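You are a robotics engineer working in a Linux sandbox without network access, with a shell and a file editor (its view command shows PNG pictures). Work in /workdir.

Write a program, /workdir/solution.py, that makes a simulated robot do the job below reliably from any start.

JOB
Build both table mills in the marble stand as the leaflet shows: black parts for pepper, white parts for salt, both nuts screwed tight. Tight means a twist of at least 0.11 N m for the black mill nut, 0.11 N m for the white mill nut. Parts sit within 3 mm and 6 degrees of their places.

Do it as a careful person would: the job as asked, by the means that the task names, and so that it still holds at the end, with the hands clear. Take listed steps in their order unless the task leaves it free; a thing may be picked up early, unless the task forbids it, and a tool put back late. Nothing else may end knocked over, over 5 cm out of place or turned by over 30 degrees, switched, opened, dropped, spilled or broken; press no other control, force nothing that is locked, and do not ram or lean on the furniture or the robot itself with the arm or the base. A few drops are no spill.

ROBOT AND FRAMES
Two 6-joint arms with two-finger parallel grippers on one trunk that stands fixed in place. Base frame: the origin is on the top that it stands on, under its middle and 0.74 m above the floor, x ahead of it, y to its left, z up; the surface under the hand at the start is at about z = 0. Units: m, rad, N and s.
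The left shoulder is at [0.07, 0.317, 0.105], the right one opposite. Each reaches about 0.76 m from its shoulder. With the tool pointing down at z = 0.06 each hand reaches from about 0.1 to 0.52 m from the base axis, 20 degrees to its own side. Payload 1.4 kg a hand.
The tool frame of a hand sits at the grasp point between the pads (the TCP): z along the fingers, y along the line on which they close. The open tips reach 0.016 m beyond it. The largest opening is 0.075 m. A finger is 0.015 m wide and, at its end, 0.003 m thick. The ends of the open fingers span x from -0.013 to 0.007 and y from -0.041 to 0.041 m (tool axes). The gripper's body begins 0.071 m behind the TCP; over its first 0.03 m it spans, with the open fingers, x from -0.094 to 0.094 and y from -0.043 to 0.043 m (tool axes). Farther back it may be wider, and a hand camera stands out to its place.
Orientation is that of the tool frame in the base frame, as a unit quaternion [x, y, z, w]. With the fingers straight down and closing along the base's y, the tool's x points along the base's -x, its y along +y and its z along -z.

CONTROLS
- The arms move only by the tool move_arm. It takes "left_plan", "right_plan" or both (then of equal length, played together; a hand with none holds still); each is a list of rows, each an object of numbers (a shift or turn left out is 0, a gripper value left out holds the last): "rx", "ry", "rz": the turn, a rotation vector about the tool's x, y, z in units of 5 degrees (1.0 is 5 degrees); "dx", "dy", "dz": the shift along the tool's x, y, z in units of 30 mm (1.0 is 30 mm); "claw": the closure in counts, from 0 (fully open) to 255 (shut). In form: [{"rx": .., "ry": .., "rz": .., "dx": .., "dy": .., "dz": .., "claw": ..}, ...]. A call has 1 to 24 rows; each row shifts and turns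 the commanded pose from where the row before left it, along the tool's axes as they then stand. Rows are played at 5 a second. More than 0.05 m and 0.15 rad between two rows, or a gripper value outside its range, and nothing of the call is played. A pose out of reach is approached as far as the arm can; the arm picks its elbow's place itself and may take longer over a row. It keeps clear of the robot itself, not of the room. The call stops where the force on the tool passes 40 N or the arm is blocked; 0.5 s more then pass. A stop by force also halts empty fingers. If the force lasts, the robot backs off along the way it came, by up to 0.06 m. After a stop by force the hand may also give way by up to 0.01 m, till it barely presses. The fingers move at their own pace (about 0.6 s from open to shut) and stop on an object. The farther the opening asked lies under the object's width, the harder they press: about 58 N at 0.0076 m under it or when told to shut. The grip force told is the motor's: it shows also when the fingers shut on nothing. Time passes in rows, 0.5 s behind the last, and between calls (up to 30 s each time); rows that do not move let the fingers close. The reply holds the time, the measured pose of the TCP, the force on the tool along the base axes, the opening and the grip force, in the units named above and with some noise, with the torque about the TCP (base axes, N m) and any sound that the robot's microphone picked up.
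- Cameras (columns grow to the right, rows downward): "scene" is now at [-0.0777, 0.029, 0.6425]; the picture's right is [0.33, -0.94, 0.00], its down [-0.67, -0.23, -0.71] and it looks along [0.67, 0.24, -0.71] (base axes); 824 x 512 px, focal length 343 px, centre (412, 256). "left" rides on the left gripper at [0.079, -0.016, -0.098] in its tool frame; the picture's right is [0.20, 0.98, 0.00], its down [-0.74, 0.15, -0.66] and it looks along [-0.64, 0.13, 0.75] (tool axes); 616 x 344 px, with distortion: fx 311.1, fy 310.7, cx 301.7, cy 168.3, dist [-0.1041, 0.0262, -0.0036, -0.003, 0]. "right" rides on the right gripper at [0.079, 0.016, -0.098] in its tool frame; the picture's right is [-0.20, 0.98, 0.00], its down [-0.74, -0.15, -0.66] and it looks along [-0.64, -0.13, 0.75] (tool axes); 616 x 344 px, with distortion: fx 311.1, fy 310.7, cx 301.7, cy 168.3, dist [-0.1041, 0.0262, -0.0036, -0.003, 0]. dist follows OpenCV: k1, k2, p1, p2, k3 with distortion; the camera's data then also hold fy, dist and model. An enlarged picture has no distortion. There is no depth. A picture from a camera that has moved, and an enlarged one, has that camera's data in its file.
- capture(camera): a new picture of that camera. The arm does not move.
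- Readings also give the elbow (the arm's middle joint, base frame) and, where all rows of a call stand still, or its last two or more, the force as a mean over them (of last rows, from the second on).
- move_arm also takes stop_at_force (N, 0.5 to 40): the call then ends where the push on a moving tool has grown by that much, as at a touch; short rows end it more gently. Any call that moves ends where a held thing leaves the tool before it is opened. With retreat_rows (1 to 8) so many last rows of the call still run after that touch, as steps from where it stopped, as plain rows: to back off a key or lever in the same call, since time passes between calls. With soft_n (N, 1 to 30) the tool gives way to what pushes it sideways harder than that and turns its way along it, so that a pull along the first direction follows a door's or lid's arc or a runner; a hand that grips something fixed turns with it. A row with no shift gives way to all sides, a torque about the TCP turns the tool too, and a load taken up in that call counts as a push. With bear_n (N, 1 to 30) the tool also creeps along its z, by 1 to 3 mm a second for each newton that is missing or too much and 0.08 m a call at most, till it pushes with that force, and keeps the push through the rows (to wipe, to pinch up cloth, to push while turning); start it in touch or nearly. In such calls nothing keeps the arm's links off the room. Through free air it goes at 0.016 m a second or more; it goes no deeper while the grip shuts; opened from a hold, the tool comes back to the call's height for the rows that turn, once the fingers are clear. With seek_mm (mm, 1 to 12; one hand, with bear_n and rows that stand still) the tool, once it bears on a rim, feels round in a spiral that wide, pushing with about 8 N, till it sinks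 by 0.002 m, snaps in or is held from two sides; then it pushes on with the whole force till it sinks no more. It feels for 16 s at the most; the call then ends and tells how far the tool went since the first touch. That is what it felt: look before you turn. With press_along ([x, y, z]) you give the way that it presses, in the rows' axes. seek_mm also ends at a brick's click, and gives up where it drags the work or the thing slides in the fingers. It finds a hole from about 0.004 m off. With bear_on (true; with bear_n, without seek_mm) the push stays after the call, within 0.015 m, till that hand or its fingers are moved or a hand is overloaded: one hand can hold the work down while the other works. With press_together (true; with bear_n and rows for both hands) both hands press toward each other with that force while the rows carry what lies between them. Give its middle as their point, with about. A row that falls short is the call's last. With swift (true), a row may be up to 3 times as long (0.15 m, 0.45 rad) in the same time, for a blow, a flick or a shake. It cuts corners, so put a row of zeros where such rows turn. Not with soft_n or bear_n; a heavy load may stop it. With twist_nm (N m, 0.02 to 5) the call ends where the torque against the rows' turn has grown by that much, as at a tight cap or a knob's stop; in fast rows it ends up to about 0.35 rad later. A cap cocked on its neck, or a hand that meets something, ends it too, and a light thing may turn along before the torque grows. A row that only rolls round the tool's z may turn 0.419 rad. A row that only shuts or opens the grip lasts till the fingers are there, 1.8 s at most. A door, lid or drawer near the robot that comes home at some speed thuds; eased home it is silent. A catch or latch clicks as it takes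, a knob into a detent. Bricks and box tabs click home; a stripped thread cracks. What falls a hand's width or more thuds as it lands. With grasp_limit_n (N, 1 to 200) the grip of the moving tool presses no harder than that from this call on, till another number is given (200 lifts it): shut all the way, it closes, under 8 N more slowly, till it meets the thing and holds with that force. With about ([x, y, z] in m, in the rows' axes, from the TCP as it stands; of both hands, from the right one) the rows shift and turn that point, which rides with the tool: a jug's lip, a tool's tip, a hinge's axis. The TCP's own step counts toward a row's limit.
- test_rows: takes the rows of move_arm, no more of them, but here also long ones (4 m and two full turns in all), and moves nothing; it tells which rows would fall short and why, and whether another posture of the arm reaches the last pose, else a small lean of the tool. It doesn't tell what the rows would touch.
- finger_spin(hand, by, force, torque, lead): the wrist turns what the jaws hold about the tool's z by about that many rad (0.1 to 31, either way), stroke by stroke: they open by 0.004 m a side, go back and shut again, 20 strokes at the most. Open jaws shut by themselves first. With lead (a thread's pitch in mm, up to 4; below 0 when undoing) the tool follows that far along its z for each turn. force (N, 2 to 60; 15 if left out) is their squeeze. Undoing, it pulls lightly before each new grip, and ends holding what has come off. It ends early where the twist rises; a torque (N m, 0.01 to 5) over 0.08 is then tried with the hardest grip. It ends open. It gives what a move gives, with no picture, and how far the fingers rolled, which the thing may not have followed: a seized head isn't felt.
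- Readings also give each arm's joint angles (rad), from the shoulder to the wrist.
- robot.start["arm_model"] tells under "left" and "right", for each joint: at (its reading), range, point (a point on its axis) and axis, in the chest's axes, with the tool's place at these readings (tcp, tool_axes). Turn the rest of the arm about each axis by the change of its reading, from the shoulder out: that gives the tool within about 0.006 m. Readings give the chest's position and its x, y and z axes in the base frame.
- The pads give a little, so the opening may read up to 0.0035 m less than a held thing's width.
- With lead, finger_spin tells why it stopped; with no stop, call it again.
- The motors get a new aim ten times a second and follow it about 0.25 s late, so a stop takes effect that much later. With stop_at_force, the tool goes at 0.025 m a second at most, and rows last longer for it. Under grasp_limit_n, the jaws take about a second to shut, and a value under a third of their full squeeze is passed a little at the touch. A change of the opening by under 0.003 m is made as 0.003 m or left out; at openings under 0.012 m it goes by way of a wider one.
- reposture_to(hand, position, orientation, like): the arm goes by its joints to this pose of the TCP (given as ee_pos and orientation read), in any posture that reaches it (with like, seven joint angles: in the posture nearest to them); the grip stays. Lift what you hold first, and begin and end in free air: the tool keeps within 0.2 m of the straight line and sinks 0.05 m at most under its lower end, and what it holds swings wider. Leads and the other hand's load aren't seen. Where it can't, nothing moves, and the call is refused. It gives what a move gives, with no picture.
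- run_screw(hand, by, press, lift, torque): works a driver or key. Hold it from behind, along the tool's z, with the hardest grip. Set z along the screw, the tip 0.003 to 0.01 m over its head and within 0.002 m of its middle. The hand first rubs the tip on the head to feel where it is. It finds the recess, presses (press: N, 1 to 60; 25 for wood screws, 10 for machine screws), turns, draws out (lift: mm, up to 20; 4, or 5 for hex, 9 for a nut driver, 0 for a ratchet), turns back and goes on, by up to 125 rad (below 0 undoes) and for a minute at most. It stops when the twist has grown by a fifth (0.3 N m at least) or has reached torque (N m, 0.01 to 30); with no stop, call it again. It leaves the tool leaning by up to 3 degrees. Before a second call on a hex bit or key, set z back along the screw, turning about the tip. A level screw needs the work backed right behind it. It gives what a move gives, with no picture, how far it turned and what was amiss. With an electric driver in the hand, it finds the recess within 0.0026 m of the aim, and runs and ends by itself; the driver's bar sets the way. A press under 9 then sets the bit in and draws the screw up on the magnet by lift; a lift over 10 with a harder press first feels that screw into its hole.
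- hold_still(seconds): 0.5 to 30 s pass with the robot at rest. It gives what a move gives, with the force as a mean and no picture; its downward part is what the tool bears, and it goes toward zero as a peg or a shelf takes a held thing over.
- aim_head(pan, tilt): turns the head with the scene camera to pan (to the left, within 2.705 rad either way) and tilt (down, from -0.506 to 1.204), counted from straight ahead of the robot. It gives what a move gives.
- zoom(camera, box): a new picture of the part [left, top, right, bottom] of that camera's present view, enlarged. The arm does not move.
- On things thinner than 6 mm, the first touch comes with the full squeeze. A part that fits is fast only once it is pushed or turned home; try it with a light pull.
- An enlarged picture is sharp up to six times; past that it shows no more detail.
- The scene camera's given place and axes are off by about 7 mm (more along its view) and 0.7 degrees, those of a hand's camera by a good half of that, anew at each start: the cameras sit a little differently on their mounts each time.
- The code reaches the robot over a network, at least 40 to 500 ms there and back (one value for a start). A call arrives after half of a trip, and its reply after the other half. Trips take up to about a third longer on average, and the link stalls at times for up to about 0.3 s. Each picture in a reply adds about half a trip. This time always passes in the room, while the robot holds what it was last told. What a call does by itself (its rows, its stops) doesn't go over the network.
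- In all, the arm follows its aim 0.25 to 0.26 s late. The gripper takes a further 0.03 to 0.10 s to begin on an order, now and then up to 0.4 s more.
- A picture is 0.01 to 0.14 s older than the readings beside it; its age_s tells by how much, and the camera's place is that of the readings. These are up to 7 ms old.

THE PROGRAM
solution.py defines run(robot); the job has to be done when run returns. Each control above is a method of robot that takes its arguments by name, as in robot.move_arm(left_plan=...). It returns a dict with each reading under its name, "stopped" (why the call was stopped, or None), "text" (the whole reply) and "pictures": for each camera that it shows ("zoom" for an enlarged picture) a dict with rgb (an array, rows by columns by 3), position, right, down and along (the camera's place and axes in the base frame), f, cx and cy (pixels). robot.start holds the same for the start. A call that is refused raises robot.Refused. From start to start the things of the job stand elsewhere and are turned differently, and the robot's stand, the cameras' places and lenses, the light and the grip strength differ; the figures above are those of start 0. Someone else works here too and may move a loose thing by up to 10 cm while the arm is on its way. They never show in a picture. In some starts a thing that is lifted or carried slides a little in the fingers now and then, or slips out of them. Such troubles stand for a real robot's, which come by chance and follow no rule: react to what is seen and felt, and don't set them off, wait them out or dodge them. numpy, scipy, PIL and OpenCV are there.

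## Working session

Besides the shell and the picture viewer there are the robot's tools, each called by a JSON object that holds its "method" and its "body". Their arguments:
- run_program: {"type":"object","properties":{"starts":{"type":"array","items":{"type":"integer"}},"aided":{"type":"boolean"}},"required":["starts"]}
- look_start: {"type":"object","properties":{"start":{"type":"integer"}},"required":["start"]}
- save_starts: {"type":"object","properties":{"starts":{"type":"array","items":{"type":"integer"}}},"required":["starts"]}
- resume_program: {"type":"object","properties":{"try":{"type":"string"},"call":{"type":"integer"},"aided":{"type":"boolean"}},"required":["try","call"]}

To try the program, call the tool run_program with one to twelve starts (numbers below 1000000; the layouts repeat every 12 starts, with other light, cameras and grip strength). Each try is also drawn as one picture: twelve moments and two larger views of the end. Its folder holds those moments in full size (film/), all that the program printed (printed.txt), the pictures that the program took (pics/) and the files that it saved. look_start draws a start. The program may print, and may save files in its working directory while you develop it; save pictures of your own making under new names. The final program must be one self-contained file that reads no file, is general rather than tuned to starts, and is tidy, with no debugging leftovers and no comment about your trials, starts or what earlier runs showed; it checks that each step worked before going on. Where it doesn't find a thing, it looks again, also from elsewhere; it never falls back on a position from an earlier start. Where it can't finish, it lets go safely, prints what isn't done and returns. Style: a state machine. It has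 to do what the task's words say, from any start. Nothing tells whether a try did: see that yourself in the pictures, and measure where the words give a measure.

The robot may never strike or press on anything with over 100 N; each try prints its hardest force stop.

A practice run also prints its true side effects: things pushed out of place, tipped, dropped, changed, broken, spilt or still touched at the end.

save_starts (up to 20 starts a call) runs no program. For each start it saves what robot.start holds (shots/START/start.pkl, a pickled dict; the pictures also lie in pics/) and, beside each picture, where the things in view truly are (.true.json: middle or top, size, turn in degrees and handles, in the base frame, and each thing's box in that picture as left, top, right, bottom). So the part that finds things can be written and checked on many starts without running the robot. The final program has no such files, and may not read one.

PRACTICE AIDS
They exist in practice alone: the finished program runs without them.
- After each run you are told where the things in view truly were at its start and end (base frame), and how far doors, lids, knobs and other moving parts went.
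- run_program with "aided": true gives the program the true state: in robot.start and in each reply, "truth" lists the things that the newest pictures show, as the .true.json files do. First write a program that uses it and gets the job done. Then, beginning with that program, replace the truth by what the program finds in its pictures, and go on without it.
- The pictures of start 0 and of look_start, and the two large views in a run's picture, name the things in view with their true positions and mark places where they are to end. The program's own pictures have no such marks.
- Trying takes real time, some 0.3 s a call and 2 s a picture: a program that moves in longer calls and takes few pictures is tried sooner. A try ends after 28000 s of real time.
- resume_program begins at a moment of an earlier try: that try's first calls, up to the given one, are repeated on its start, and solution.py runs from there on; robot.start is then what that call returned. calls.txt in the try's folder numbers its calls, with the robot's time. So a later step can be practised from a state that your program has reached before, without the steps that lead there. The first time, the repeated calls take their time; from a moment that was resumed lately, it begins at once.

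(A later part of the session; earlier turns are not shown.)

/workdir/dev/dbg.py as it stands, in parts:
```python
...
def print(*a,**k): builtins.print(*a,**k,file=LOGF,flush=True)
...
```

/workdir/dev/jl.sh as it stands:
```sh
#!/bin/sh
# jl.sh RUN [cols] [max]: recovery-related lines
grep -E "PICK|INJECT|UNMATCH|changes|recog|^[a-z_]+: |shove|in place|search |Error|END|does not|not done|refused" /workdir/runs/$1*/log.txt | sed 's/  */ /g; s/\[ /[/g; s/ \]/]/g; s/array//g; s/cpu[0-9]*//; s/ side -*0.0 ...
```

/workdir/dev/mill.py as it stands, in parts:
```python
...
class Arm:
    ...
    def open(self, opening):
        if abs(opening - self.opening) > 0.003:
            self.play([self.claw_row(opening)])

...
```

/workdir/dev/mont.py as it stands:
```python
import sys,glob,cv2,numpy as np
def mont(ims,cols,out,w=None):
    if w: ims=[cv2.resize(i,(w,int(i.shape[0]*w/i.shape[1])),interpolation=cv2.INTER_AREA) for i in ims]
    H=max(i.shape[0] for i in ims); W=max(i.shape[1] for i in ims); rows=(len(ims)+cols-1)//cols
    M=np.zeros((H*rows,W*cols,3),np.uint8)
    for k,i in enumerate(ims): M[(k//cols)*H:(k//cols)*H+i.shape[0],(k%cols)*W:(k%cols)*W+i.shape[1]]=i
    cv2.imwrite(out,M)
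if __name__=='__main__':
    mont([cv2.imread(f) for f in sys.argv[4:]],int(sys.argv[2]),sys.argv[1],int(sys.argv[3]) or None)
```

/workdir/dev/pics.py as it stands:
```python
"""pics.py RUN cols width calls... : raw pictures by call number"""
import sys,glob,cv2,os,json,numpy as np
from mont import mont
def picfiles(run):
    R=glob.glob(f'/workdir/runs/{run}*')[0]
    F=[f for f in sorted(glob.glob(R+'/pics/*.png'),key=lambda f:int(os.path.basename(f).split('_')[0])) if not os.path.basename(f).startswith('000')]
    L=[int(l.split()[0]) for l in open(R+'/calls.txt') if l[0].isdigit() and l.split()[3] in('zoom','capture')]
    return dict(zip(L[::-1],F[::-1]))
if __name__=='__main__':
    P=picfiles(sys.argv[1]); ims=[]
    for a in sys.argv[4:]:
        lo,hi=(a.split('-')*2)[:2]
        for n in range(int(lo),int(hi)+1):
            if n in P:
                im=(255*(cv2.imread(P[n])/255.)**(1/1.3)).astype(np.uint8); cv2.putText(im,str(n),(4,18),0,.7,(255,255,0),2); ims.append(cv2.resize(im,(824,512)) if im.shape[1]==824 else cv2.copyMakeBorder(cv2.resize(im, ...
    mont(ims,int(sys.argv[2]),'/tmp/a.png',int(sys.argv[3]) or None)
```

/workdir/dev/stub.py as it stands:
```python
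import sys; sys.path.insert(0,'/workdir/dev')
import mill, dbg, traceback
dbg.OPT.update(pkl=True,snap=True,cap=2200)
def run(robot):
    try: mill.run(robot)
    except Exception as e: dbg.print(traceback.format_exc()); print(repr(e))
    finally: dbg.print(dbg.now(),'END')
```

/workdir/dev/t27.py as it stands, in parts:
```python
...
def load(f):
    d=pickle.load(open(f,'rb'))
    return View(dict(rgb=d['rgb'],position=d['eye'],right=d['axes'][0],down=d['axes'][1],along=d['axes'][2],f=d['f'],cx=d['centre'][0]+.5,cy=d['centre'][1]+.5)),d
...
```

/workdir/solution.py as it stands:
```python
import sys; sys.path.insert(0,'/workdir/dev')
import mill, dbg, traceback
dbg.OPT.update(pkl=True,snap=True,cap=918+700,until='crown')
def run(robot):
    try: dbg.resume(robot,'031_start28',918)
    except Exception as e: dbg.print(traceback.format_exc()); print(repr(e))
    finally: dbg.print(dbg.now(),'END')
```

```bash
cd /workdir; sh dev/jl.sh 033_start28 170 200 | tail -42
```

```text
[921 t951 ] PICK left black cone [619.5 370.3 11.7] lying lean 0.08 side -0.5 open 0.032 hold 0.015
 recog 924 cone+0.0:0.80/0.82 cone+0.0:0.80/0.81 cone-0.0:0.49/0.48 cone-0.0:0.46/0.43 pale 0.56 det 0.65 off [-2.8 -4.1 4.]
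[969 t1011 ] PICK left black cone [282.2 13.2 11.7] lying lean -0.5 open 0.043 hold 0.006
 recog 973 cone-0.0:0.61/0.60 cone-0.0:0.61/0.60 cone-0.1:0.53/0.53 nut+1.0:0.55/0.53 pale 0.38 det 0.81 off [-3.4 15.9 0.6]
[1011 t1048 ] PICK left black cone [205.8 -12.4 10.] lean 0.34 open 0.043 hold 0.009
 recog 1014 cone+1.0:0.72/0.72 cone+1.0:0.68/0.69 nut+1.0:0.57/0.56 cone+0.1:0.54/0.53 pale 0.49 det 0.75 off [-7.8 7.1 1.1]
the cone of the pepper mill is in place
[1070 t1134 ] PICK left white cone [196.8 433. 10.] lean 0.37 open 0.043 hold 0.009
 recog 1073 cone+1.0:0.88/0.90 cone+1.0:0.87/0.89 nut-1.0:0.57/0.57 cone-1.0:0.46/0.44 pale 2.25 det 0.74 off [3.5 -13.6 -3.2]
the cone of the salt mill is in place
 if self.grasp.thing.kind==OPT.get('until'): raise RuntimeError('until')
RuntimeError: until
[1121 t1202 ] END
```

```bash
cd /workdir; cp dev/stub.py solution.py
```

```text
(no output)
```

{"method": "run_program", "body": {"starts": [37,39,40,41,42,43,44,45,46,47], "aided": true}}

```text
start 37: the program ran to its end; ended at 1516 s after 1060 calls; force stops 0; side effects: none; picture: runs/034_start37/film.png
truly, at the start (base frame, m): marble mill stand middle [0.312, 0.384, 0.013], turned -88.0 degrees; peppercorn jar middle [0.242, 0.067, 0.074], turned -109.0 degrees; mill spring middle [0.375, 0.201, 0.008], turned 155.0 degrees; black grinding ring middle [0.216, 0.576, 0.012], turned -27.0 degrees; black grinding cone middle [0.235, 0.187, 0.01], turned -142.0 degrees; steel mill crown middle [0.332, 0.037, 0.025], turned -16.0 degrees; rock salt jar middle [0.148, 0.178, 0.074], turned 73.0 degrees; mill spring middle [0.14, 0.485, 0.008], turned 35.0 degrees; white grinding ring middle [0.413, 0.468, 0.012], turned 43.0 degrees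; white grinding cone middle [0.294, 0.238, 0.01], turned 167.0 degrees; steel mill crown middle [0.333, 0.143, 0.025], turned 11.0 degrees; white mill nut middle [0.447, 0.168, 0.009], turned 34.0 degrees; red crossbar middle [0.35, -0.25, 0.021], turned 0.0 degrees; black thumb nut middle [0.415, -0.38, 0.009], turned -180.0 degrees; bar rest middle [0.35, -0.205, 0.007], turned 0.0 degrees; funnel bridge middle [0.35, -0.165, 0.018], turned 0.0 degrees
truly, at the end (base frame, m): marble mill stand middle [0.313, 0.384, 0.013], turned -88.0 degrees; peppercorn jar middle [0.32, 0.441, 0.086], turned -177.0 degrees; mill spring middle [0.319, 0.441, 0.116], turned 165.0 degrees; steel mill crown middle [0.324, 0.331, 0.127], turned -137.0 degrees; rock salt jar middle [0.324, 0.331, 0.086], turned -76.0 degrees; white grinding ring middle [0.325, 0.33, 0.12], turned -171.0 degrees; steel mill crown middle [0.32, 0.44, 0.127], turned -38.0 degrees; black mill nut middle [0.32, 0.441, 0.16], turned 117.0 degrees; white mill nut middle [0.324, 0.331, 0.16], turned -102.0 degrees

start 39: the program did not end by itself; ended at 92 s after 108 calls; force stops 0; side effects: none; picture: runs/034_start39/film.png
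truly, at the start (base frame, m): marble mill stand middle [0.368, 0.299, 0.013], turned -89.0 degrees; peppercorn jar middle [0.404, 0.023, 0.074], turned 116.0 degrees; mill spring middle [0.451, 0.374, 0.008], turned -151.0 degrees; black grinding ring middle [0.417, 0.106, 0.012], turned -120.0 degrees; black grinding cone middle [0.407, 0.441, 0.01], turned -131.0 degrees; steel mill crown middle [0.558, -0.094, 0.025], turned -149.0 degrees; rock salt jar middle [0.208, 0.096, 0.074], turned -10.0 degrees; mill spring middle [0.292, 0.373, 0.008], turned 109.0 degrees; white grinding ring middle [0.142, 0.427, 0.012], turned -114.0 degrees; steel mill crown middle [0.315, 0.092, 0.025], turned 99.0 degrees; white mill nut middle [0.397, -0.076, 0.009], turned 50.0 degrees; red crossbar middle [0.4, -0.3, 0.021], turned 0.0 degrees; bar rest middle [0.4, -0.255, 0.007], turned 0.0 degrees; funnel bridge middle [0.4, -0.215, 0.018], turned 0.0 degrees; black thumb nut middle [0.465, -0.43, 0.009], turned -180.0 degrees; red press base middle [0.35, -0.465, 0.097], turned -90.0 degrees
truly, at the end (base frame, m): marble mill stand middle [0.368, 0.299, 0.013], turned -89.0 degrees; peppercorn jar middle [0.377, -0.007, 0.026], turned 163.0 degrees; mill spring middle [0.451, 0.374, 0.008], turned -151.0 degrees; black grinding ring middle [0.417, 0.106, 0.012], turned -120.0 degrees; black grinding cone middle [0.407, 0.441, 0.01], turned -131.0 degrees; steel mill crown middle [0.558, -0.094, 0.025], turned -149.0 degrees; rock salt jar middle [0.208, 0.096, 0.074], turned -10.0 degrees; mill spring middle [0.292, 0.373, 0.008], turned 109.0 degrees; white grinding ring middle [0.142, 0.427, 0.012], turned -114.0 degrees; white grinding cone middle [0.224,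 0.411, 0.019], turned 164.0 degrees; steel mill crown middle [0.315, 0.092, 0.025], turned 99.0 degrees; black mill nut middle [0.345, 0.577, 0.009], turned -175.0 degrees; white mill nut middle [0.397, -0.076, 0.009], turned 50.0 degrees

start 40: the program ran to its end; ended at 1292 s after 1015 calls; force stops 0; side effects: none; picture: runs/034_start40/film.png
truly, at the start (base frame, m): marble mill stand middle [0.338, 0.267, 0.013], turned -91.0 degrees; peppercorn jar middle [0.152, 0.009, 0.074], turned -17.0 degrees; mill spring middle [0.327, 0.04, 0.008], turned 61.0 degrees; black grinding ring middle [0.466, 0.256, 0.012], turned 56.0 degrees; black grinding cone middle [0.435, 0.351, 0.01], turned -29.0 degrees; steel mill crown middle [0.226, -0.203, 0.025], turned -3.0 degrees; rock salt jar middle [0.461, -0.208, 0.074], turned -94.0 degrees; mill spring middle [0.411, 0.414, 0.008], turned -139.0 degrees; white grinding ring middle [0.157, 0.236, 0.012], turned 41.0 degrees; steel mill crown middle [0.402, 0.102, 0.025], turned 177.0 degrees; black mill nut middle [0.31, 0.421, 0.009], turned -99.0 degrees; white mill nut middle [0.492, 0.396, 0.009], turned -48.0 degrees; funnel bridge middle [0.4, -0.315, 0.018], turned 0.0 degrees; bar rest middle [0.4, -0.355, 0.007], turned 0.0 degrees; red crossbar middle [0.4, -0.4, 0.021], turned 0.0 degrees; mill parts board middle [0.245, 0.235, 0.01], turned -90.0 degrees
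truly, at the end (base frame, m): marble mill stand middle [0.338, 0.267, 0.013], turned -91.0 degrees; peppercorn jar middle [0.348, 0.323, 0.086], turned -1.0 degrees; black grinding ring middle [0.349, 0.323, 0.12], turned -40.0 degrees; black grinding cone middle [0.348, 0.323, 0.134], turned -33.0 degrees; steel mill crown middle [0.348, 0.323, 0.127], turned 17.0 degrees; rock salt jar middle [0.347, 0.213, 0.086], turned -20.0 degrees; mill spring middle [0.347, 0.212, 0.116], turned 173.0 degrees; steel mill crown middle [0.346, 0.213, 0.127], turned 171.0 degrees; black mill nut middle [0.348, 0.323, 0.16], turned 178.0 degrees; white mill nut middle [0.347, 0.213, 0.16], turned -42.0 degrees

start 41: the program ran to its end; ended at 1179 s after 938 calls; force stops 0; side effects: none; picture: runs/034_start41/film.png
truly, at the start (base frame, m): marble mill stand middle [0.29, 0.274, 0.013], turned -93.0 degrees; peppercorn jar middle [0.39, 0.026, 0.074], turned 3.0 degrees; mill spring middle [0.302, 0.082, 0.008], turned 33.0 degrees; black grinding ring middle [0.346, 0.527, 0.012], turned -144.0 degrees; black grinding cone middle [0.567, 0.394, 0.01], turned 140.0 degrees; steel mill crown middle [0.15, -0.104, 0.025], turned -178.0 degrees; rock salt jar middle [0.06, 0.128, 0.074], turned -156.0 degrees; mill spring middle [0.251, 0.133, 0.008], turned 84.0 degrees; white grinding ring middle [0.246, 0.496, 0.012], turned 103.0 degrees; steel mill crown middle [0.146, 0.045, 0.025], turned -81.0 degrees; black mill nut middle [0.399, 0.281, 0.009], turned -88.0 degrees; white mill nut middle [0.357, -0.045, 0.009], turned 75.0 degrees; funnel bridge middle [0.35, -0.265, 0.018], turned 0.0 degrees; red crossbar middle [0.35, -0.35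, 0.021], turned 0.0 degrees; bar rest middle [0.35, -0.305, 0.007], turned 0.0 degrees; black thumb nut middle [0.415, -0.48, 0.009], turned -180.0 degrees
truly, at the end (base frame, m): marble mill stand middle [0.291, 0.274, 0.013], turned -93.0 degrees; peppercorn jar middle [0.303, 0.328, 0.086], turned -111.0 degrees; black grinding ring middle [0.302, 0.329, 0.12], turned -21.0 degrees; black grinding cone middle [0.302, 0.329, 0.134], turned -18.0 degrees; steel mill crown middle [0.303, 0.329, 0.127], turned 105.0 degrees; rock salt jar middle [0.297, 0.219, 0.086], turned 137.0 degrees; steel mill crown middle [0.298, 0.219, 0.127], turned -138.0 degrees; black mill nut middle [0.303, 0.328, 0.16], turned 84.0 degrees; white mill nut middle [0.297, 0.219, 0.16], turned 19.0 degrees

start 42: the program ran to its end; ended at 1469 s after 1061 calls; force stops 0; side effects: none; picture: runs/034_start42/film.png
truly, at the start (base frame, m): marble mill stand middle [0.395, 0.281, 0.013], turned 92.0 degrees; peppercorn jar middle [0.456, -0.12, 0.074], turned 90.0 degrees; mill spring middle [0.238, 0.095, 0.017], turned -112.0 degrees; black grinding ring middle [0.436, -0.045, 0.012], turned 68.0 degrees; black grinding cone middle [0.125, 0.014, 0.01], turned -112.0 degrees; steel mill crown middle [0.493, -0.294, 0.025], turned 43.0 degrees; rock salt jar middle [0.276, -0.214, 0.074], turned 151.0 degrees; mill spring middle [0.483, 0.184, 0.008], turned 120.0 degrees; white grinding ring middle [0.524, 0.258, 0.012], turned 119.0 degrees; white grinding cone middle [0.105, 0.143, 0.01], turned 12.0 degrees; steel mill crown middle [0.326, 0.047, 0.025], turned 95.0 degrees; black mill nut middle [0.138, 0.237, 0.009], turned -56.0 degrees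; white mill nut middle [0.263, -0.009, 0.009], turned -8.0 degrees; mill parts board middle [0.256, 0.184, 0.01], turned -91.0 degrees; funnel bridge middle [0.4, -0.415, 0.018], turned 0.0 degrees; bar rest middle [0.4, -0.455, 0.007], turned 0.0 degrees
truly, at the end (base frame, m): marble mill stand middle [0.396, 0.281, 0.013], turned 92.0 degrees; peppercorn jar middle [0.391, 0.226, 0.086], turned 105.0 degrees; steel mill crown middle [0.391, 0.226, 0.127], turned 117.0 degrees; rock salt jar middle [0.387, 0.337, 0.086], turned -161.0 degrees; mill spring middle [0.391, 0.226, 0.116], turned 60.0 degrees; white grinding ring middle [0.387, 0.336, 0.12], turned 74.0 degrees; steel mill crown middle [0.387, 0.337, 0.127], turned 124.0 degrees; black mill nut middle [0.391, 0.226, 0.16], turned -28.0 degrees; white mill nut middle [0.387, 0.337, 0.16], turned 68.0 degrees

start 43: the program ran to its end; ended at 1747 s after 1083 calls; force stops 0; side effects: none; picture: runs/034_start43/film.png
truly, at the start (base frame, m): marble mill stand middle [0.298, 0.165, 0.013], turned -86.0 degrees; peppercorn jar middle [0.372, -0.311, 0.074], turned -87.0 degrees; mill spring middle [0.153, -0.142, 0.008], turned -138.0 degrees; black grinding ring middle [0.182, -0.01, 0.012], turned 141.0 degrees; black grinding cone middle [0.245, 0.37, 0.01], turned 9.0 degrees; steel mill crown middle [0.516, -0.348, 0.025], turned -107.0 degrees; rock salt jar middle [0.32, -0.203, 0.074], turned -126.0 degrees; mill spring middle [0.434, 0.099, 0.008], turned -103.0 degrees; white grinding ring middle [0.444, 0.256, 0.012], turned 126.0 degrees; white grinding cone middle [0.296, -0.297, 0.01], turned 10.0 degrees; steel mill crown middle [0.406, 0.032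, 0.025], turned -177.0 degrees; black mill nut middle [0.402, 0.192, 0.009], turned 132.0 degrees; white mill nut middle [0.531, 0.309, 0.009], turned 131.0 degrees; funnel bridge middle [0.35, -0.415, 0.018], turned 0.0 degrees; bar rest middle [0.35, -0.455, 0.007], turned 0.0 degrees; red crossbar middle [0.35, -0.5, 0.021], turned 0.0 degrees
truly, at the end (base frame, m): marble mill stand middle [0.299, 0.165, 0.013], turned -86.0 degrees; peppercorn jar middle [0.305, 0.221, 0.086], turned 151.0 degrees; steel mill crown middle [0.312, 0.111, 0.127], turned 177.0 degrees; rock salt jar middle [0.312, 0.111, 0.086], turned 96.0 degrees; mill spring middle [0.312, 0.111, 0.116], turned 149.0 degrees; white grinding ring middle [0.312, 0.11, 0.12], turned -41.0 degrees; steel mill crown middle [0.305, 0.221, 0.127], turned -40.0 degrees; black mill nut middle [0.305, 0.221, 0.16], turned -2.0 degrees; white mill nut middle [0.312, 0.111, 0.16], turned -52.0 degrees

start 44: the program ran to its end; ended at 1251 s after 1061 calls; force stops 0; side effects: none; picture: runs/034_start44/film.png
truly, at the start (base frame, m): marble mill stand middle [0.412, 0.259, 0.013], turned -122.0 degrees; peppercorn jar middle [0.455, -0.009, 0.074], turned -128.0 degrees; mill spring middle [0.27, 0.062, 0.006], turned 26.0 degrees; black grinding ring middle [0.216, 0.347, 0.012], turned -115.0 degrees; black grinding cone middle [0.571, 0.346, 0.01], turned 92.0 degrees; steel mill crown middle [0.46, -0.116, 0.025], turned 2.0 degrees; rock salt jar middle [0.146, -0.013, 0.074], turned 91.0 degrees; mill spring middle [0.184, 0.26, 0.017], turned -70.0 degrees; white grinding ring middle [0.275, 0.412, 0.012], turned -28.0 degrees; white grinding cone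 middle [0.185, -0.191, 0.01], turned -79.0 degrees; steel mill crown middle [0.244, -0.291, 0.025], turned -5.0 degrees; black mill nut middle [0.385, 0.08, 0.009], turned -74.0 degrees; white mill nut middle [0.326, -0.057, 0.009], turned -21.0 degrees; funnel bridge middle [0.4, -0.365, 0.018], turned 0.0 degrees; bar rest middle [0.4, -0.405, 0.007], turned 0.0 degrees; red crossbar middle [0.4, -0.45, 0.021], turned 0.0 degrees
truly, at the end (base frame, m): marble mill stand middle [0.413, 0.259, 0.013], turned -122.0 degrees; peppercorn jar middle [0.45, 0.302, 0.086], turned 157.0 degrees; black grinding cone middle [0.45, 0.302, 0.134], turned 14.0 degrees; steel mill crown middle [0.45, 0.301, 0.127], turned -56.0 degrees; rock salt jar middle [0.392, 0.208, 0.086], turned 110.0 degrees; steel mill crown middle [0.392, 0.209, 0.127], turned 17.0 degrees; black mill nut middle [0.45, 0.302, 0.16], turned -138.0 degrees; white mill nut middle [0.392, 0.208, 0.16], turned 1.0 degrees

start 45: the program ran to its end; ended at 1755 s after 1067 calls; force stops 0; side effects: none; picture: runs/034_start45/film.png
truly, at the start (base frame, m): marble mill stand middle [0.33, 0.273, 0.013], turned -87.0 degrees; peppercorn jar middle [0.365, 0.026, 0.074], turned -91.0 degrees; steel mill crown middle [0.494, -0.123, 0.025], turned -122.0 degrees; rock salt jar middle [0.219, 0.049, 0.074], turned -175.0 degrees; mill spring middle [0.391, 0.133, 0.008], turned 48.0 degrees; white grinding cone middle [0.223, 0.119, 0.01], turned 154.0 degrees; steel mill crown middle [0.11, -0.091, 0.025], turned 122.0 degrees; black mill nut middle [0.287, 0.121, 0.009], turned 44.0 degrees; white mill nut middle [0.116, 0.209, 0.009], turned -85.0 degrees; funnel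 bridge middle [0.35, -0.265, 0.018], turned 0.0 degrees; red crossbar middle [0.35, -0.35, 0.021], turned 0.0 degrees; bar rest middle [0.35, -0.305, 0.007], turned 0.0 degrees; black thumb nut middle [0.415, -0.48, 0.009], turned -180.0 degrees; leaflet middle [0.577, 0.147, 0.133], turned -89.0 degrees; mill parts board middle [0.195, 0.285, 0.01], turned -90.0 degrees; red press base middle [0.3, -0.515, 0.097], turned -90.0 degrees
truly, at the end (base frame, m): marble mill stand middle [0.331, 0.273, 0.013], turned -87.0 degrees; peppercorn jar middle [0.337, 0.33, 0.086], turned -118.0 degrees; steel mill crown middle [0.342, 0.219, 0.127], turned -118.0 degrees; rock salt jar middle [0.342, 0.219, 0.086], turned -170.0 degrees; mill spring middle [0.343, 0.22, 0.116], turned -54.0 degrees; steel mill crown middle [0.336, 0.33, 0.127], turned 163.0 degrees; black mill nut middle [0.337, 0.33, 0.16], turned 58.0 degrees; white mill nut middle [0.342, 0.219, 0.16], turned 164.0 degrees

start 46: the program ran to its end; ended at 1475 s after 884 calls; force stops 0; side effects: none; picture: runs/034_start46/film.png
truly, at the start (base frame, m): marble mill stand middle [0.38, 0.301, 0.013], turned -89.0 degrees; peppercorn jar middle [0.246, 0.042, 0.074], turned -123.0 degrees; mill spring middle [0.461, 0.28, 0.008], turned 32.0 degrees; black grinding ring middle [0.478, 0.346, 0.012], turned -82.0 degrees; black grinding cone middle [0.223, 0.517, 0.01], turned 115.0 degrees; steel mill crown middle [0.484, -0.071, 0.025], turned 144.0 degrees; rock salt jar middle [0.38, 0.129, 0.074], turned 36.0 degrees; white grinding ring middle [0.506, 0.484, 0.012], turned -66.0 degrees; white grinding cone middle [0.355, 0.521, 0.01], turned -179.0 degrees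; steel mill crown middle [0.373, 0.031, 0.025], turned 41.0 degrees; black mill nut middle [0.46, 0.017, 0.009], turned -135.0 degrees; white mill nut middle [0.284, 0.132, 0.009], turned -8.0 degrees; red crossbar middle [0.4, -0.3, 0.021], turned 0.0 degrees; bar rest middle [0.4, -0.255, 0.007], turned 0.0 degrees; funnel bridge middle [0.4, -0.215, 0.018], turned 0.0 degrees; black thumb nut middle [0.465, -0.43, 0.009], turned -180.0 degrees
truly, at the end (base frame, m): marble mill stand middle [0.38, 0.301, 0.013], turned -89.0 degrees; peppercorn jar middle [0.388, 0.357, 0.086], turned -113.0 degrees; mill spring middle [0.39, 0.248, 0.116], turned -162.0 degrees; black grinding ring middle [0.388, 0.357, 0.12], turned 145.0 degrees; steel mill crown middle [0.39, 0.248, 0.127], turned -97.0 degrees; rock salt jar middle [0.39, 0.247, 0.086], turned 141.0 degrees; white grinding ring middle [0.389, 0.247, 0.12], turned -2.0 degrees; white grinding cone middle [0.39, 0.248, 0.134], turned -118.0 degrees; steel mill crown middle [0.388, 0.358, 0.127], turned 35.0 degrees; black mill nut middle [0.388, 0.357, 0.16], turned -132.0 degrees; white mill nut middle [0.39, 0.247, 0.16], turned 123.0 degrees

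start 47: the program ran to its end; ended at 11 s after 5 calls; force stops 0; side effects: none; picture: runs/034_start47/film.png
truly, at the start (base frame, m): marble mill stand middle [0.384, 0.333, 0.013], turned -99.0 degrees; peppercorn jar middle [0.432, 0.147, 0.074], turned -21.0 degrees; mill spring middle [0.512, 0.507, 0.008], turned 72.0 degrees; black grinding ring middle [0.318, 0.162, 0.012], turned 78.0 degrees; black grinding cone middle [0.215, 0.566, 0.01], turned -12.0 degrees; steel mill crown middle [0.508, -0.095, 0.025], turned 36.0 degrees; rock salt jar middle [0.363, 0.064, 0.074], turned -89.0 degrees; mill spring middle [0.374, 0.512, 0.008], turned -35.0 degrees; white grinding ring middle [0.149, 0.389, 0.012], turned -16.0 degrees; white grinding cone middle [0.432, 0.513, 0.01], turned 147.0 degrees; steel mill crown middle [0.19, 0.129, 0.025], turned 83.0 degrees; black mill nut middle [0.126, 0.201, 0.009], turned -10.0 degrees; white mill nut middle [0.429, 0.033, 0.009], turned -45.0 degrees; red crossbar middle [0.4, -0.3, 0.021], turned 0.0 degrees; bar rest middle [0.4, -0.255, 0.007], turned 0.0 degrees; funnel bridge middle [0.4, -0.215, 0.018], turned 0.0 degrees
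truly, at the end (base frame, m): marble mill stand middle [0.384, 0.333, 0.013], turned -99.0 degrees; peppercorn jar middle [0.432, 0.147, 0.074], turned -21.0 degrees; mill spring middle [0.512, 0.507, 0.008], turned 72.0 degrees; black grinding ring middle [0.318, 0.162, 0.012], turned 78.0 degrees; black grinding cone middle [0.215, 0.566, 0.01], turned -12.0 degrees; steel mill crown middle [0.508, -0.095, 0.025], turned 36.0 degrees; rock salt jar middle [0.363, 0.064, 0.074], turned -89.0 degrees; mill spring middle [0.374, 0.512, 0.008], turned -35.0 degrees; white grinding ring middle [0.149, 0.389, 0.012], turned -16.0 degrees; white grinding cone middle [0.432, 0.513, 0.01], turned 147.0 degrees; steel mill crown middle [0.19, 0.129, 0.025], turned 83.0 degrees; black mill nut middle [0.126, 0.201, 0.009], turned -10.0 degrees; white mill nut middle [0.429, 0.033, 0.009], turned -45.0 degrees
AttributeError("'NoneType' object has no attribute 'whole'")
```

```bash
cd /workdir; python dev/sm.py 034; for s in 39 47; do echo == $s; tail -25 runs/034_start$s/log.txt | cut -c1-220; cat runs/034_start$s/printed.txt | tail -5; done
```

```text
034_start37 jap:o/10e0.9 jas:o/6e0.4 
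   @169  pick: the steel spring was lost from sight
   @205  pick: the steel spring was lost from sight
   @292 oxo the spring of the pepper mill does not sit right
   spp:/10e1.1 sps:oo/6e1.2 rip:o/8e1.3 
   @427  pick: the white ring was lost from sight
   ris:o/8e0.6 cop:oo/8e1.1 cos:oo/6e0.6 crp:oo/9e0.4 crs:oo/8e0.5 nup:o/8e0.6 tight(22+1.5,1.5,1.2,.25,.33 h140.33) nus:xo/10e2.0 tight(22+1.5,1.5,1.5,1.2,.07,.09 h140.3) 
   @1058  both mills are built
   [1060 t1515 cpu241] END
034_start39 
   @66  deliver: the left arm stopped in row 9 (left hand): the held thing left the tool
  
034_start40 jap:o/8e0.4 jas:o/9e0.5 spp:oo/10e0.8 
   @272  pick: the steel spring was lost from sight
   sps:oo/9e0.5 rip:xxo/9e0.8 ris:o/7e0.5 cop:xoo/7e0.4 cos:oxo/9e1.4 crp:oo/8e0.7 crs:oo/10e0.8 nup:o/6e1.5 tight(19+1.6,1.6,1.5,1.5,1.6,.94,.06,.06 h140.23) nus:o/7e1.0 tight(20+1.5,1.5,1.6,1.1,.22,.23 h140.09) 
   @1013  both mills are built
   [1015 t1291 cpu192] END
034_start41 jap:o/6e1.2 jas:o/9e1.0 spp:xoo/9e1.0 sps:oxo/8e0.4 rip:o/7e0.6 ris:o/7e0.5 cop:oxo/7e1.1 cos:oo/6e1.0 crp:oo/9e0.9 crs:oo/11e0.6 nup:o/7e0.8 tight(19+1.5,1.5,1.5,1.5,1.5,1.5,.98,.06,.05 h139.35) nus:o/6e0.7 tight(21+1.5,1.5,1.5,1.5,.22,.23 h139.97) 
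   @936  both mills are built
   [938 t1178 cpu198] END
034_start42 jas:o/6e1.0 
   @99  pick: the fingers did not get round the black jar
   jap:o/6e1.2 
   @218  watch 230 ['left', 'right', 'scene'] 2
   sps:oo/14e2.5 spp:oo/7e0.6 ris:o/7e0.7 rip:o/8e0.9 cos:oxxxo/11e0.8 cop:oo/6e1.1 crs:oo/8e0.6 crp:oxo/10e1.1 nus:o/7e1.1 tight(22+1.5,1.5,.46,.09,.06 h140.38) nup:o/6e0.8 tight(22+1.5,1.5,.58,.1,.13 h140.41) 
   @1059  both mills are built
   [1061 t1468 cpu225] END
034_start43 jap:o/8e0.9 jas:o/8e0.8 spp:oo/7e1.1 sps:oo/7e0.5 rip:o/8e0.4 ris:o/8e0.7 cop:oxo/7e1.0 cos:oo/11e0.9 crp:oo/8e0.9 crs:oo/9e0.8 nup:o/8e0.4 tight(20+1.5,1.5,1.5,1.5,1.5,1.5,.3,.38,.45,.06,.07 h139.72) nus:xxo/8e2.0 tight(21+1.5,1.5,1.5,1.5,1.5,.09,.04 h140.0) 
   @1081  both mills are built
   [1083 t1745 cpu216] END
034_start44 jap:o/6e0.4 jas:o/6e0.8 spp:oxxo/14e1.4 sps:oo/8e1.0 
   @342  pick: the left arm stopped in row 4 (left hand): the held thing left the tool
   rip:o/7e0.7 ris:o/7e0.8 cop:oo/9e0.6 cos:oo/7e0.7 crp:oo/10e0.7 crs:oo/8e0.8 nup:xo/9e0.9 tight(19+1.5,1.5,1.5,1.5,1.5,1.1,.08,.1 h140.13) nus:o/10e1.4 tight(20+1.6,1.6,1.5,1.5,.16,.06 h140.19) 
   @1059  both mills are built
   [1061 t1250 cpu210] END
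034_start45 jap:o/5e1.1 jas:o/5e0.7 spp:oo/6e1.0 sps:oo/6e0.7 rip:o/8e0.4 S303 ris:o/8e0.5 cop:oxxo/9e1.0 cos:oxxxxo/16e1.0 crp:oo/9e0.7 crs:oo/9e0.5 nup:o/9e0.8 tight(22+1.5,1.5,.62,.11,.05 h140.2) R1 R2 
   ! 889 ["right hand out of reach, approached as far as the arm can: row 1 (row 1: the arm would meet 
   ! 891 ["right hand out of reach, approached as far as the arm can: row 1 (row 1: the arm would meet 
   nus:o/7e1.0 tight(21+1.5,1.5,1.5,.37,.05,.03 h140.44) 
   @1065  both mills are built
   [1067 t1753 cpu191] END
034_start46 jap:o/5e1.9 jas:o/6e0.9 spp:oo/6e1.1 sps:oo/8e1.2 rip:o/8e0.6 ris:o/7e0.6 cop:oo/6e0.5 cos:oo/6e0.7 crp:oo/8e0.6 crs:oo/8e0.5 nup:xo/7e0.6 tight(24+1.5,1.5,1.5,1.6,.67,.17,.19 h139.84) nus:o/9e1.0 tight(23+1.5,1.5,1.5,1.2,.13,.15 h140.06) 
   @882  both mills are built
   [884 t1473 cpu157] END
034_start47 
   @2  wake: the left arm stopped in row 11 (left hand): the arm was blocked
   @3  Traceback (most recent call last):
   @3  try: mill.run(robot)
   @3  AttributeError: 'NoneType' object has no attribute 'whole'
   [5 t11 cpu1] END
== 39
[2 t0 cpu1] WAKE
[15 t16 cpu2] SURVEY
    stand [367.8 298.7] -89.0 lack [] clutter 10 crs0.81 crs0.84 jaw0.90 jab0.76 nuw0.92 nub0.80 cob0.85 rib0.95 cow0.89 riw0.91 sps0.85 sps0.72
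[49 t16 cpu15] PICK left black jar [405.   23.5  74. ]  lean 0.5 side 0.0 open 0.075 hold 0.076
    recog 52 jar+1.0:0.74/0.82 jar+1.0:0.74/0.81 pale 0.33 det 0.3 off [-0.4  0.7 -1.9]
      look 55 0.79 d0.3 [ 35.4   0.3 117.9]
      look 57 0.78 d0.3 [35.4  2.  94.5]
      look 59 0.78 d0.3 [34.9  0.2 81.2]
      look 61 0.77 d0.3 [34.3 -0.1 81.1]
      look 63 0.77 d0.3 [33.9 -0.8 81. ]
      grip 66 [33.9  0.  81. ] -> [34.8 -0.  82.2] [-0.5  0.  -0.9] w 0.0503 0.7
[66 t59 cpu17] DELIVER
      stop 67 row 9 : the held thing left the to [-1.8  0.2 -1. ]
deliver: the left arm stopped in row 9 (left hand): the held thing left the tool
[67 t63 cpu17] RECOVER
[68 t64 cpu17] SURVEY
== 47
    ~~~~~~~~~~~~~~^^
  File "/workdir/dev/mill.py", line 2533, in run
    state = state()
  File "/workdir/dev/dbg.py", line 44, in new
    def new(self,*a,**k): return f(old,self,*a,**k)
                                 ~^^^^^^^^^^^^^^^^^
  File "/workdir/dev/dbg.py", line 51, in _
    r=old(self)
  File "/workdir/dev/mill.py", line 2549, in survey
    self.scout.survey()
    ~~~~~~~~~~~~~~~~~^^
  File "/workdir/dev/dbg.py", line 44, in new
    def new(self,*a,**k): return f(old,self,*a,**k)
                                 ~^^^^^^^^^^^^^^^^^
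  File "/workdir/dev/dbg.py", line 181, in _
    T['all']={}; old(self)
                 ~~~^^^^^^
  File "/workdir/dev/mill.py", line 1674, in survey
    top = TopView(head, 3)
  File "/workdir/dev/mill.py", line 1138, in __init__
    size = camera.whole.size
           ^^^^^^^^^^^^
AttributeError: 'NoneType' object has no attribute 'whole'

[5 t11 cpu1] END
AttributeError("'NoneType' object has no attribute 'whole'")
```

```bash
cd /workdir; for s in 39 47; do echo == $s; ls runs/034_start$s; cat runs/034_start$s/printed.txt | tail; tail -8 runs/034_start$s/calls.txt | cut -c1-400; done; free -m; dmesg 2>/dev/null | tail -5; cat /sys/fs/cgroup/memory.events 2>/dev/null; cat /sys/fs/cgroup/memory.max
```

```text
== 39
calls.txt
film
film.png
log.txt
ov
pics
printed.txt
snap
solution.py
101 88.5 s zoom
102 88.9 s zoom
103 89.3 s zoom
104 89.8 s zoom
105 90.2 s zoom
106 90.7 s zoom
107 91.1 s zoom
108 91.6 s zoom
== 47
calls.txt
film
film.png
log.txt
pics
printed.txt
solution.py
AttributeError("'NoneType' object has no attribute 'whole'")
1 0.1 s capture
2 0.2 s capture
3 3.3 s move_arm
4 7.3 s move_arm
5 11.1 s move_arm
               total        used        free      shared  buff/cache   available
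Mem:            3984         349        3676          13         165        3635
Swap:              0           0           0cat: /sys/fs/cgroup/memory.max: No such file or directory
```

View /workdir/runs/034_start47/film.png

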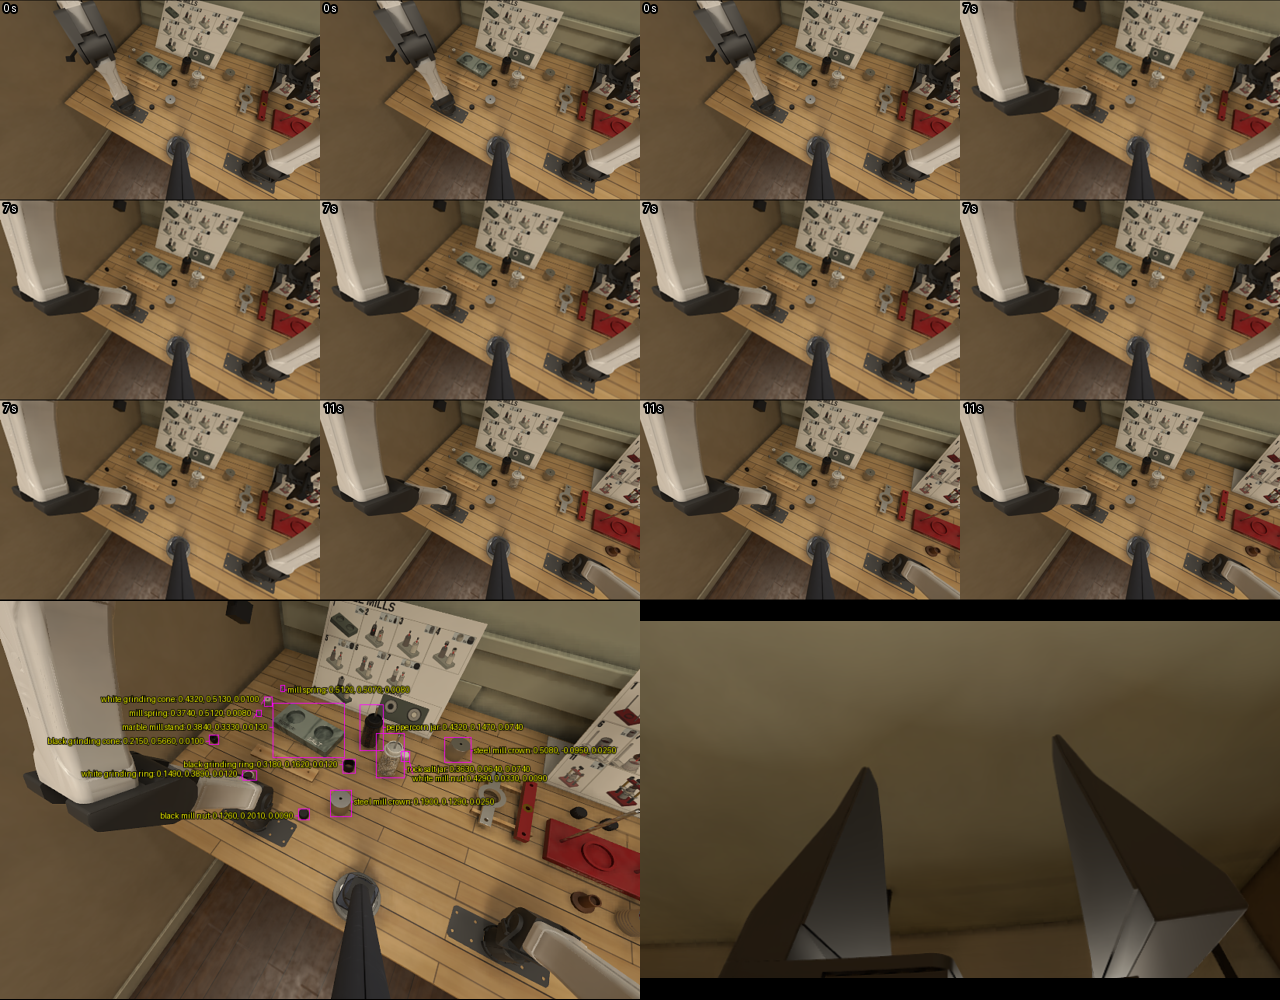

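```bash
cd /workdir; cat runs/034_start47/log.txt | head -12 | cut -c1-200; ls runs/034_start47/film runs/034_start47/pics; cat runs/034_start47/calls.txt; cd dev; python - <<'E'
import pickle,glob,numpy as np
np.set_printoptions(precision=3,suppress=True)
for f in sorted(glob.glob('/workdir/shots/*/start.pkl'),key=lambda f:int(f.split('/')[-2])):
    s=pickle.load(open(f,'rb'))
    print(f.split('/')[-2],np.array(s['left_ee_pos']),np.array(s['left_orientation']),np.array(s['left_joint angles']) if 'left_joint angles' in s else '',np.array(s['right_ee_pos']))
E
```

```text
[2 t0 cpu0] WAKE
      stop 3 row 11 : the arm was blocked; the  [ 0.  -0.3  0.2]
wake: the left arm stopped in row 11 (left hand): the arm was blocked
[3 t3 cpu1] RECOVER
[3 t3 cpu1] SURVEY
Traceback (most recent call last):
  File "solution.py", line 5, in run
    try: mill.run(robot)
         ~~~~~~~~^^^^^^^
  File "/workdir/dev/mill.py", line 2695, in run
    Job(robot).run()
    ~~~~~~~~~~~~~~^^
runs/034_start47/film:
00_0s.png
01_0s.png
02_0s.png
03_7s.png
04_7s.png
05_7s.png
06_7s.png
07_7s.png
08_7s.png
09_11s.png
10_11s.png
11_11s.png

runs/034_start47/pics:
000_left.json
000_left.png
000_right.json
000_right.png
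000_scene.json
000_scene.png
001_left.json
001_left.png
002_right.json
002_right.png
1 0.1 s capture
2 0.2 s capture
3 3.3 s move_arm
4 7.3 s move_arm
5 11.1 s move_arm
0 [0.159 0.54  0.134] [-0.002  1.     0.004 -0.001] [-1.03   0.021  0.     1.768  1.346  1.578 -1.025] [ 0.398 -0.297  0.132]
1 [0.396 0.297 0.132] [-0.003  1.    -0.003 -0.003] [0.003 0.435 0.    1.267 1.449 1.566 0.009] [ 0.399 -0.298  0.131]
2 [0.159 0.538 0.132] [-0.002  1.     0.    -0.001] [-1.03   0.023  0.     1.777  1.344  1.573 -1.025] [ 0.398 -0.298  0.131]
3 [0.398 0.297 0.135] [-0.002  1.    -0.003  0.001] [0.005 0.436 0.    1.248 1.454 1.566 0.009] [ 0.399 -0.298  0.131]
4 [0.398 0.298 0.133] [-0.003  1.    -0.002  0.   ] [0.003 0.435 0.    1.264 1.443 1.567 0.009] [ 0.399 -0.297  0.131]
5 [0.399 0.297 0.123] [-0.002  1.    -0.003  0.003] [0.003 0.429 0.    1.309 1.396 1.566 0.009] [ 0.399 -0.297  0.131]
6 [0.399 0.297 0.132] [-0.003  1.    -0.002  0.003] [0.003 0.435 0.    1.269 1.435 1.567 0.009] [ 0.4   -0.297  0.131]
7 [0.397 0.298 0.119] [-0.003  1.    -0.002 -0.004] [0.003 0.431 0.    1.325 1.393 1.567 0.01 ] [ 0.4   -0.297  0.131]
8 [0.399 0.297 0.133] [-0.002  1.    -0.003  0.002] [0.005 0.433 0.    1.265 1.438 1.566 0.009] [ 0.399 -0.297  0.131]
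9 [0.399 0.297 0.123] [-0.003  1.    -0.003  0.003] [0.003 0.431 0.    1.304 1.4   1.566 0.009] [ 0.399 -0.297  0.131]
10 [0.399 0.297 0.132] [-0.003  1.    -0.004  0.002] [0.003 0.435 0.    1.265 1.44  1.564 0.009] [ 0.397 -0.297  0.131]
11 [0.159 0.539 0.135] [-0.002  1.     0.004 -0.003] [-1.03   0.023  0.     1.765  1.353  1.578 -1.026] [ 0.398 -0.297  0.131]
```

{"method": "look_start", "body": {"start": 47}}

```text
time: 0.0
left_ee_pos: [0.1587, 0.5393, 0.1355]
left_orientation: [-0.002, 1.0, 0.003, -0.002]
left_wrist_force: [0.1, 0.5, 0.1]
left_wrist_torque: [0.01, 0.01, 0.02]
left_gripper_width: 0.075
left_gripper_force: 0.2
left_joint angles: [-1.03, 0.021, 0.0, 1.763, 1.353, 1.578, -1.026]
left_elbow: [0.0731, 0.322, 0.3689]
right_ee_pos: [0.3981, -0.2972, 0.1311]
right_orientation: [0.002, 1.0, 0.003, 0.001]
right_wrist_force: [-0.3, 0.4, 0.1]
right_wrist_torque: [0.01, 0.02, 0.03]
right_gripper_width: 0.075
right_gripper_force: 0.1
right_joint angles: [0.003, 0.433, 0.0, 1.271, 1.436, 1.566, 0.009]
right_elbow: [0.1909, -0.299, 0.345]
chest position: [0.0001, -0.0, 0.105]
chest axes: [[1.0, 0.0, 0.0], [0.0, 1.0, 0.0], [0.0, 0.0, 1.0]]
head pan, tilt: [0.476, 1.077]
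pictures: runs/035_start47/pics/000_scene.png, runs/035_start47/pics/000_right.png, runs/035_start47/pics/000_left.png
```

```bash
cd /workdir/dev; cat t20.py hc.py; sed -n 66,110p ../runs/034_start39/calls.txt | tr '\n' ';'; ls ../runs/034_start39/snap; ls -la --time-style=full-iso ../runs/034_start39/pics | tail -6; ls -la --time-style=full-iso ../runs/034_start*/log.txt ../runs/034_start*/solution.py ../runs/034_start39/film.png
```

```text
from hc import *
from mont import mont
import time
run,snap,n,t=sys.argv[1],int(sys.argv[2]),int(sys.argv[3]),at_height(eval(sys.argv[4]),0)
job=pickle.load(open(f'../runs/{run}/snap/{snap}.pkl','rb')); w=job.world; cam=Head(run,n,job.crew.head.error)
oj=Spot.judge; LOG=[]
def j(self,kind,fit,c):
    th=oj(self,kind,fit,c)
    if norm((th.middle-t)[:2])<.06: LOG.append((th.score,f"{kind} {fit.score:.2f} sh{fit.share:.2f} ax{fit.pose.axis} {th.middle*1000}",fit))
    return th
Spot.judge=j; t0=time.time()
top=TopView(cam,3); s=Survey(cam,top,w,[a.body(.85) for a in job.crew.arms],.01,lambda t:True)
print([(z,round(float(sp.promise),2),(top.on_plane(sp.cell)-t)[:2]*1000) for z in(19,9,4) for sp in s.spots(z) if norm(top.on_plane(sp.cell)-t)<.08])
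r=s.run(w.wanted()); LOG.sort(key=lambda e:-e[0]); print([(str(x),round(float(x.score),2),x.middle*1000) for x in r],time.time()-t0)
LOG.sort(key=lambda e:-e[2].score)
for a,b,_ in LOG[:5]: print(round(float(a),2),b)
im2=np.dstack([top.foreign*255,top.foreign*255,~s.free()*160]).astype(np.uint8); ims=[cv2.getRectSubPix(im2,(300,300),tuple(map(float,top.project(t))))]
for _,_,f in LOG[:2]:
    im=f.view.rgb[...,::-1].astype(np.uint8).copy()
    for p in f.view.project(f.edges(f.pose)[0]): cv2.circle(im,tuple(int(round(v)) for v in p),1,(0,255,0))
    ims.append(cv2.getRectSubPix(im,(300,300),tuple(map(float,f.view.project(f.pose.on_axis(f.shape.height/2))))))
mont(ims,3,'/tmp/a.png',None)
"""offline hand-camera survey from recorded tiles"""
import sys,pickle,re,numpy as np,cv2,mill
from mill import *
from pics import picfiles
from rep import picture
np.set_printoptions(precision=1,suppress=True,linewidth=170)
class Tiles:
    def __init__(o,pics):
        o.P=pics; o.n=0; V=[View(p) for p in pics]; o.k=round(len(pics)**.5); k=o.k
        o.M=np.vstack([np.hstack([pics[i*k+j]['rgb'] for i in range(k)]) for j in range(k)])
        o.whole=View(dict(pics[0],rgb=pics[0]['rgb'],f=pics[0]['f']/k,cx=pics[0]['cx']/k,cy=pics[0]['cy']/k))
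    def nominal(o,p): return p
    look=Camera.look
    def enlarge(o,pixel,times):
        o.n+=1; half=o.whole.size/(2*np.clip(times,1,6)); m=np.clip(pixel,half,o.whole.size-half); l,t=(m-half)*o.k; z=np.clip(times,1,6)/o.k; p=o.P[0]
        A=np.float32([[z,0,-l*z+(z-1)/2],[0,z,-t*z+(z-1)/2]])
        return View(dict(p,rgb=cv2.warpAffine(o.M,A,tuple(o.whole.size.astype(int)),flags=cv2.INTER_CUBIC),f=p['f']*z,cx=(p['cx']-l)*z,cy=(p['cy']-t)*z))
def setup(run,snap,n,name='left'):
    P=picfiles(run); job=pickle.load(open(f'../runs/{run}/snap/{snap}.pkl','rb')); cam=Tiles([picture(P[n+k]) for k in range(4)])
    arm=getattr(job.crew,name); c=arm.camera
    R=cam.whole.axes.T@(c.whole.axes@c.first_pose.R); p=cam.whole.eye-R@c.place
    job.crew.link.readings.update({name+'_ee_pos':p,name+'_orientation':Rotation.from_matrix(R).as_quat(),name+'_gripper_width':.075})
    return job,arm,cam
class Head(Tiles):
    """recorded head survey: 9 tiles from call n on, then that survey's zooms where they match"""
    def __init__(o,run,n,error):
        P=picfiles(run); Tiles.__init__(o,[picture(P[n+k]) for k in range(9)]); o.error=error; o.Z=[]; k=n+9
        while k in P: o.Z.append(picture(P[k])); k+=1
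    nominal=HeadCamera.nominal
    def enlarge(o,pixel,times):
        v=Tiles.enlarge(o,pixel,times)
        for z in o.Z:
            if abs(z['f']/v.f-1)<.1 and norm((View(z).centre-(v.size-1)/2)/z['f']-(v.centre-(v.size-1)/2)/v.f)*v.f<25: v=View(z)
        v.eye,v.axes=o.error.local(v.eye),v.axes@o.error.R; return v
66 59.5 s zoom;67 62.8 s move_arm;68 63.9 s move_arm;69 67.6 s move_arm;70 67.9 s zoom;71 68.2 s zoom;72 68.6 s zoom;73 68.9 s zoom;74 69.2 s zoom;75 69.5 s zoom;76 69.8 s zoom;77 70.2 s zoom;78 70.5 s zoom;79 73.1 s zoom;80 73.6 s zoom;81 74.5 s zoom;82 75.4 s zoom;83 76.2 s zoom;84 77.1 s zoom;85 78.0 s zoom;86 78.9 s zoom;87 79.9 s zoom;88 80.7 s zoom;89 81.5 s zoom;90 82.2 s zoom;91 83.0 s zoom;92 83.6 s zoom;93 84.2 s zoom;94 84.8 s zoom;95 85.5 s zoom;96 86.1 s zoom;97 86.8 s zoom;98 87.2 s zoom;99 87.6 s zoom;100 88.0 s zoom;101 88.5 s zoom;102 88.9 s zoom;103 89.3 s zoom;104 89.8 s zoom;105 90.2 s zoom;106 90.7 s zoom;107 91.1 s zoom;108 91.6 s zoom;47.pkl
first.npy
-rw-r--r-- 1 agent agent    199 1970-01-01 00:00:00.000000000 +0000 121_zoom.json
-rw-r--r-- 1 agent agent 659125 1970-01-01 00:00:00.000000000 +0000 121_zoom.png
-rw-r--r-- 1 agent agent    199 1970-01-01 00:00:00.000000000 +0000 122_zoom.json
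-rw-r--r-- 1 agent agent 654561 1970-01-01 00:00:00.000000000 +0000 122_zoom.png
-rw-r--r-- 1 agent agent    199 1970-01-01 00:00:00.000000000 +0000 123_zoom.json
-rw-r--r-- 1 agent agent 655609 1970-01-01 00:00:00.000000000 +0000 123_zoom.png
-rw-r--r-- 1 agent agent   39465 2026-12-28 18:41:01.564449280 +0000 ../runs/034_start37/log.txt
-rw-r--r-- 1 agent agent     276 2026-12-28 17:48:44.902235577 +0000 ../runs/034_start37/solution.py
-rw-r--r-- 1 agent agent 1396882 1970-01-01 00:00:00.000000000 +0000 ../runs/034_start39/film.png
-rw-r--r-- 1 agent agent     871 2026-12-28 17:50:32.312321511 +0000 ../runs/034_start39/log.txt
-rw-r--r-- 1 agent agent     276 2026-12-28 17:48:27.087311925 +0000 ../runs/034_start39/solution.py
-rw-r--r-- 1 agent agent   38438 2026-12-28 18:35:26.116435131 +0000 ../runs/034_start40/log.txt
-rw-r--r-- 1 agent agent     276 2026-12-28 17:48:25.181047122 +0000 ../runs/034_start40/solution.py
-rw-r--r-- 1 agent agent   36859 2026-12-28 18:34:26.236432606 +0000 ../runs/034_start41/log.txt
-rw-r--r-- 1 agent agent     276 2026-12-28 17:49:06.112285068 +0000 ../runs/034_start41/solution.py
-rw-r--r-- 1 agent agent   39430 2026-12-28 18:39:26.304445262 +0000 ../runs/034_start42/log.txt
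-rw-r--r-- 1 agent agent     276 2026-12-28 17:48:46.854997564 +0000 ../runs/034_start42/solution.py
-rw-r--r-- 1 agent agent   40528 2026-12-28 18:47:28.828465614 +0000 ../runs/034_start43/log.txt
-rw-r--r-- 1 agent agent     276 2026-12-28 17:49:05.477371484 +0000 ../runs/034_start43/solution.py
-rw-r--r-- 1 agent agent   39110 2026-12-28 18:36:22.552437512 +0000 ../runs/034_start44/log.txt
-rw-r--r-- 1 agent agent     276 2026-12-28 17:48:45.407795649 +0000 ../runs/034_start44/solution.py
-rw-r--r-- 1 agent agent   40322 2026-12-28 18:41:56.104451581 +0000 ../runs/034_start45/log.txt
-rw-r--r-- 1 agent agent     276 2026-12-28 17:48:24.815889480 +0000 ../runs/034_start45/solution.py
-rw-r--r-- 1 agent agent   35558 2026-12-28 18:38:13.992442212 +0000 ../runs/034_start46/log.txt
-rw-r--r-- 1 agent agent     276 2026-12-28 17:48:27.088173016 +0000 ../runs/034_start46/solution.py
-rw-r--r-- 1 agent agent    1295 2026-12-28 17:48:58.728317564 +0000 ../runs/034_start47/log.txt
-rw-r--r-- 1 agent agent     276 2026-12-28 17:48:46.573240282 +0000 ../runs/034_start47/solution.py
```

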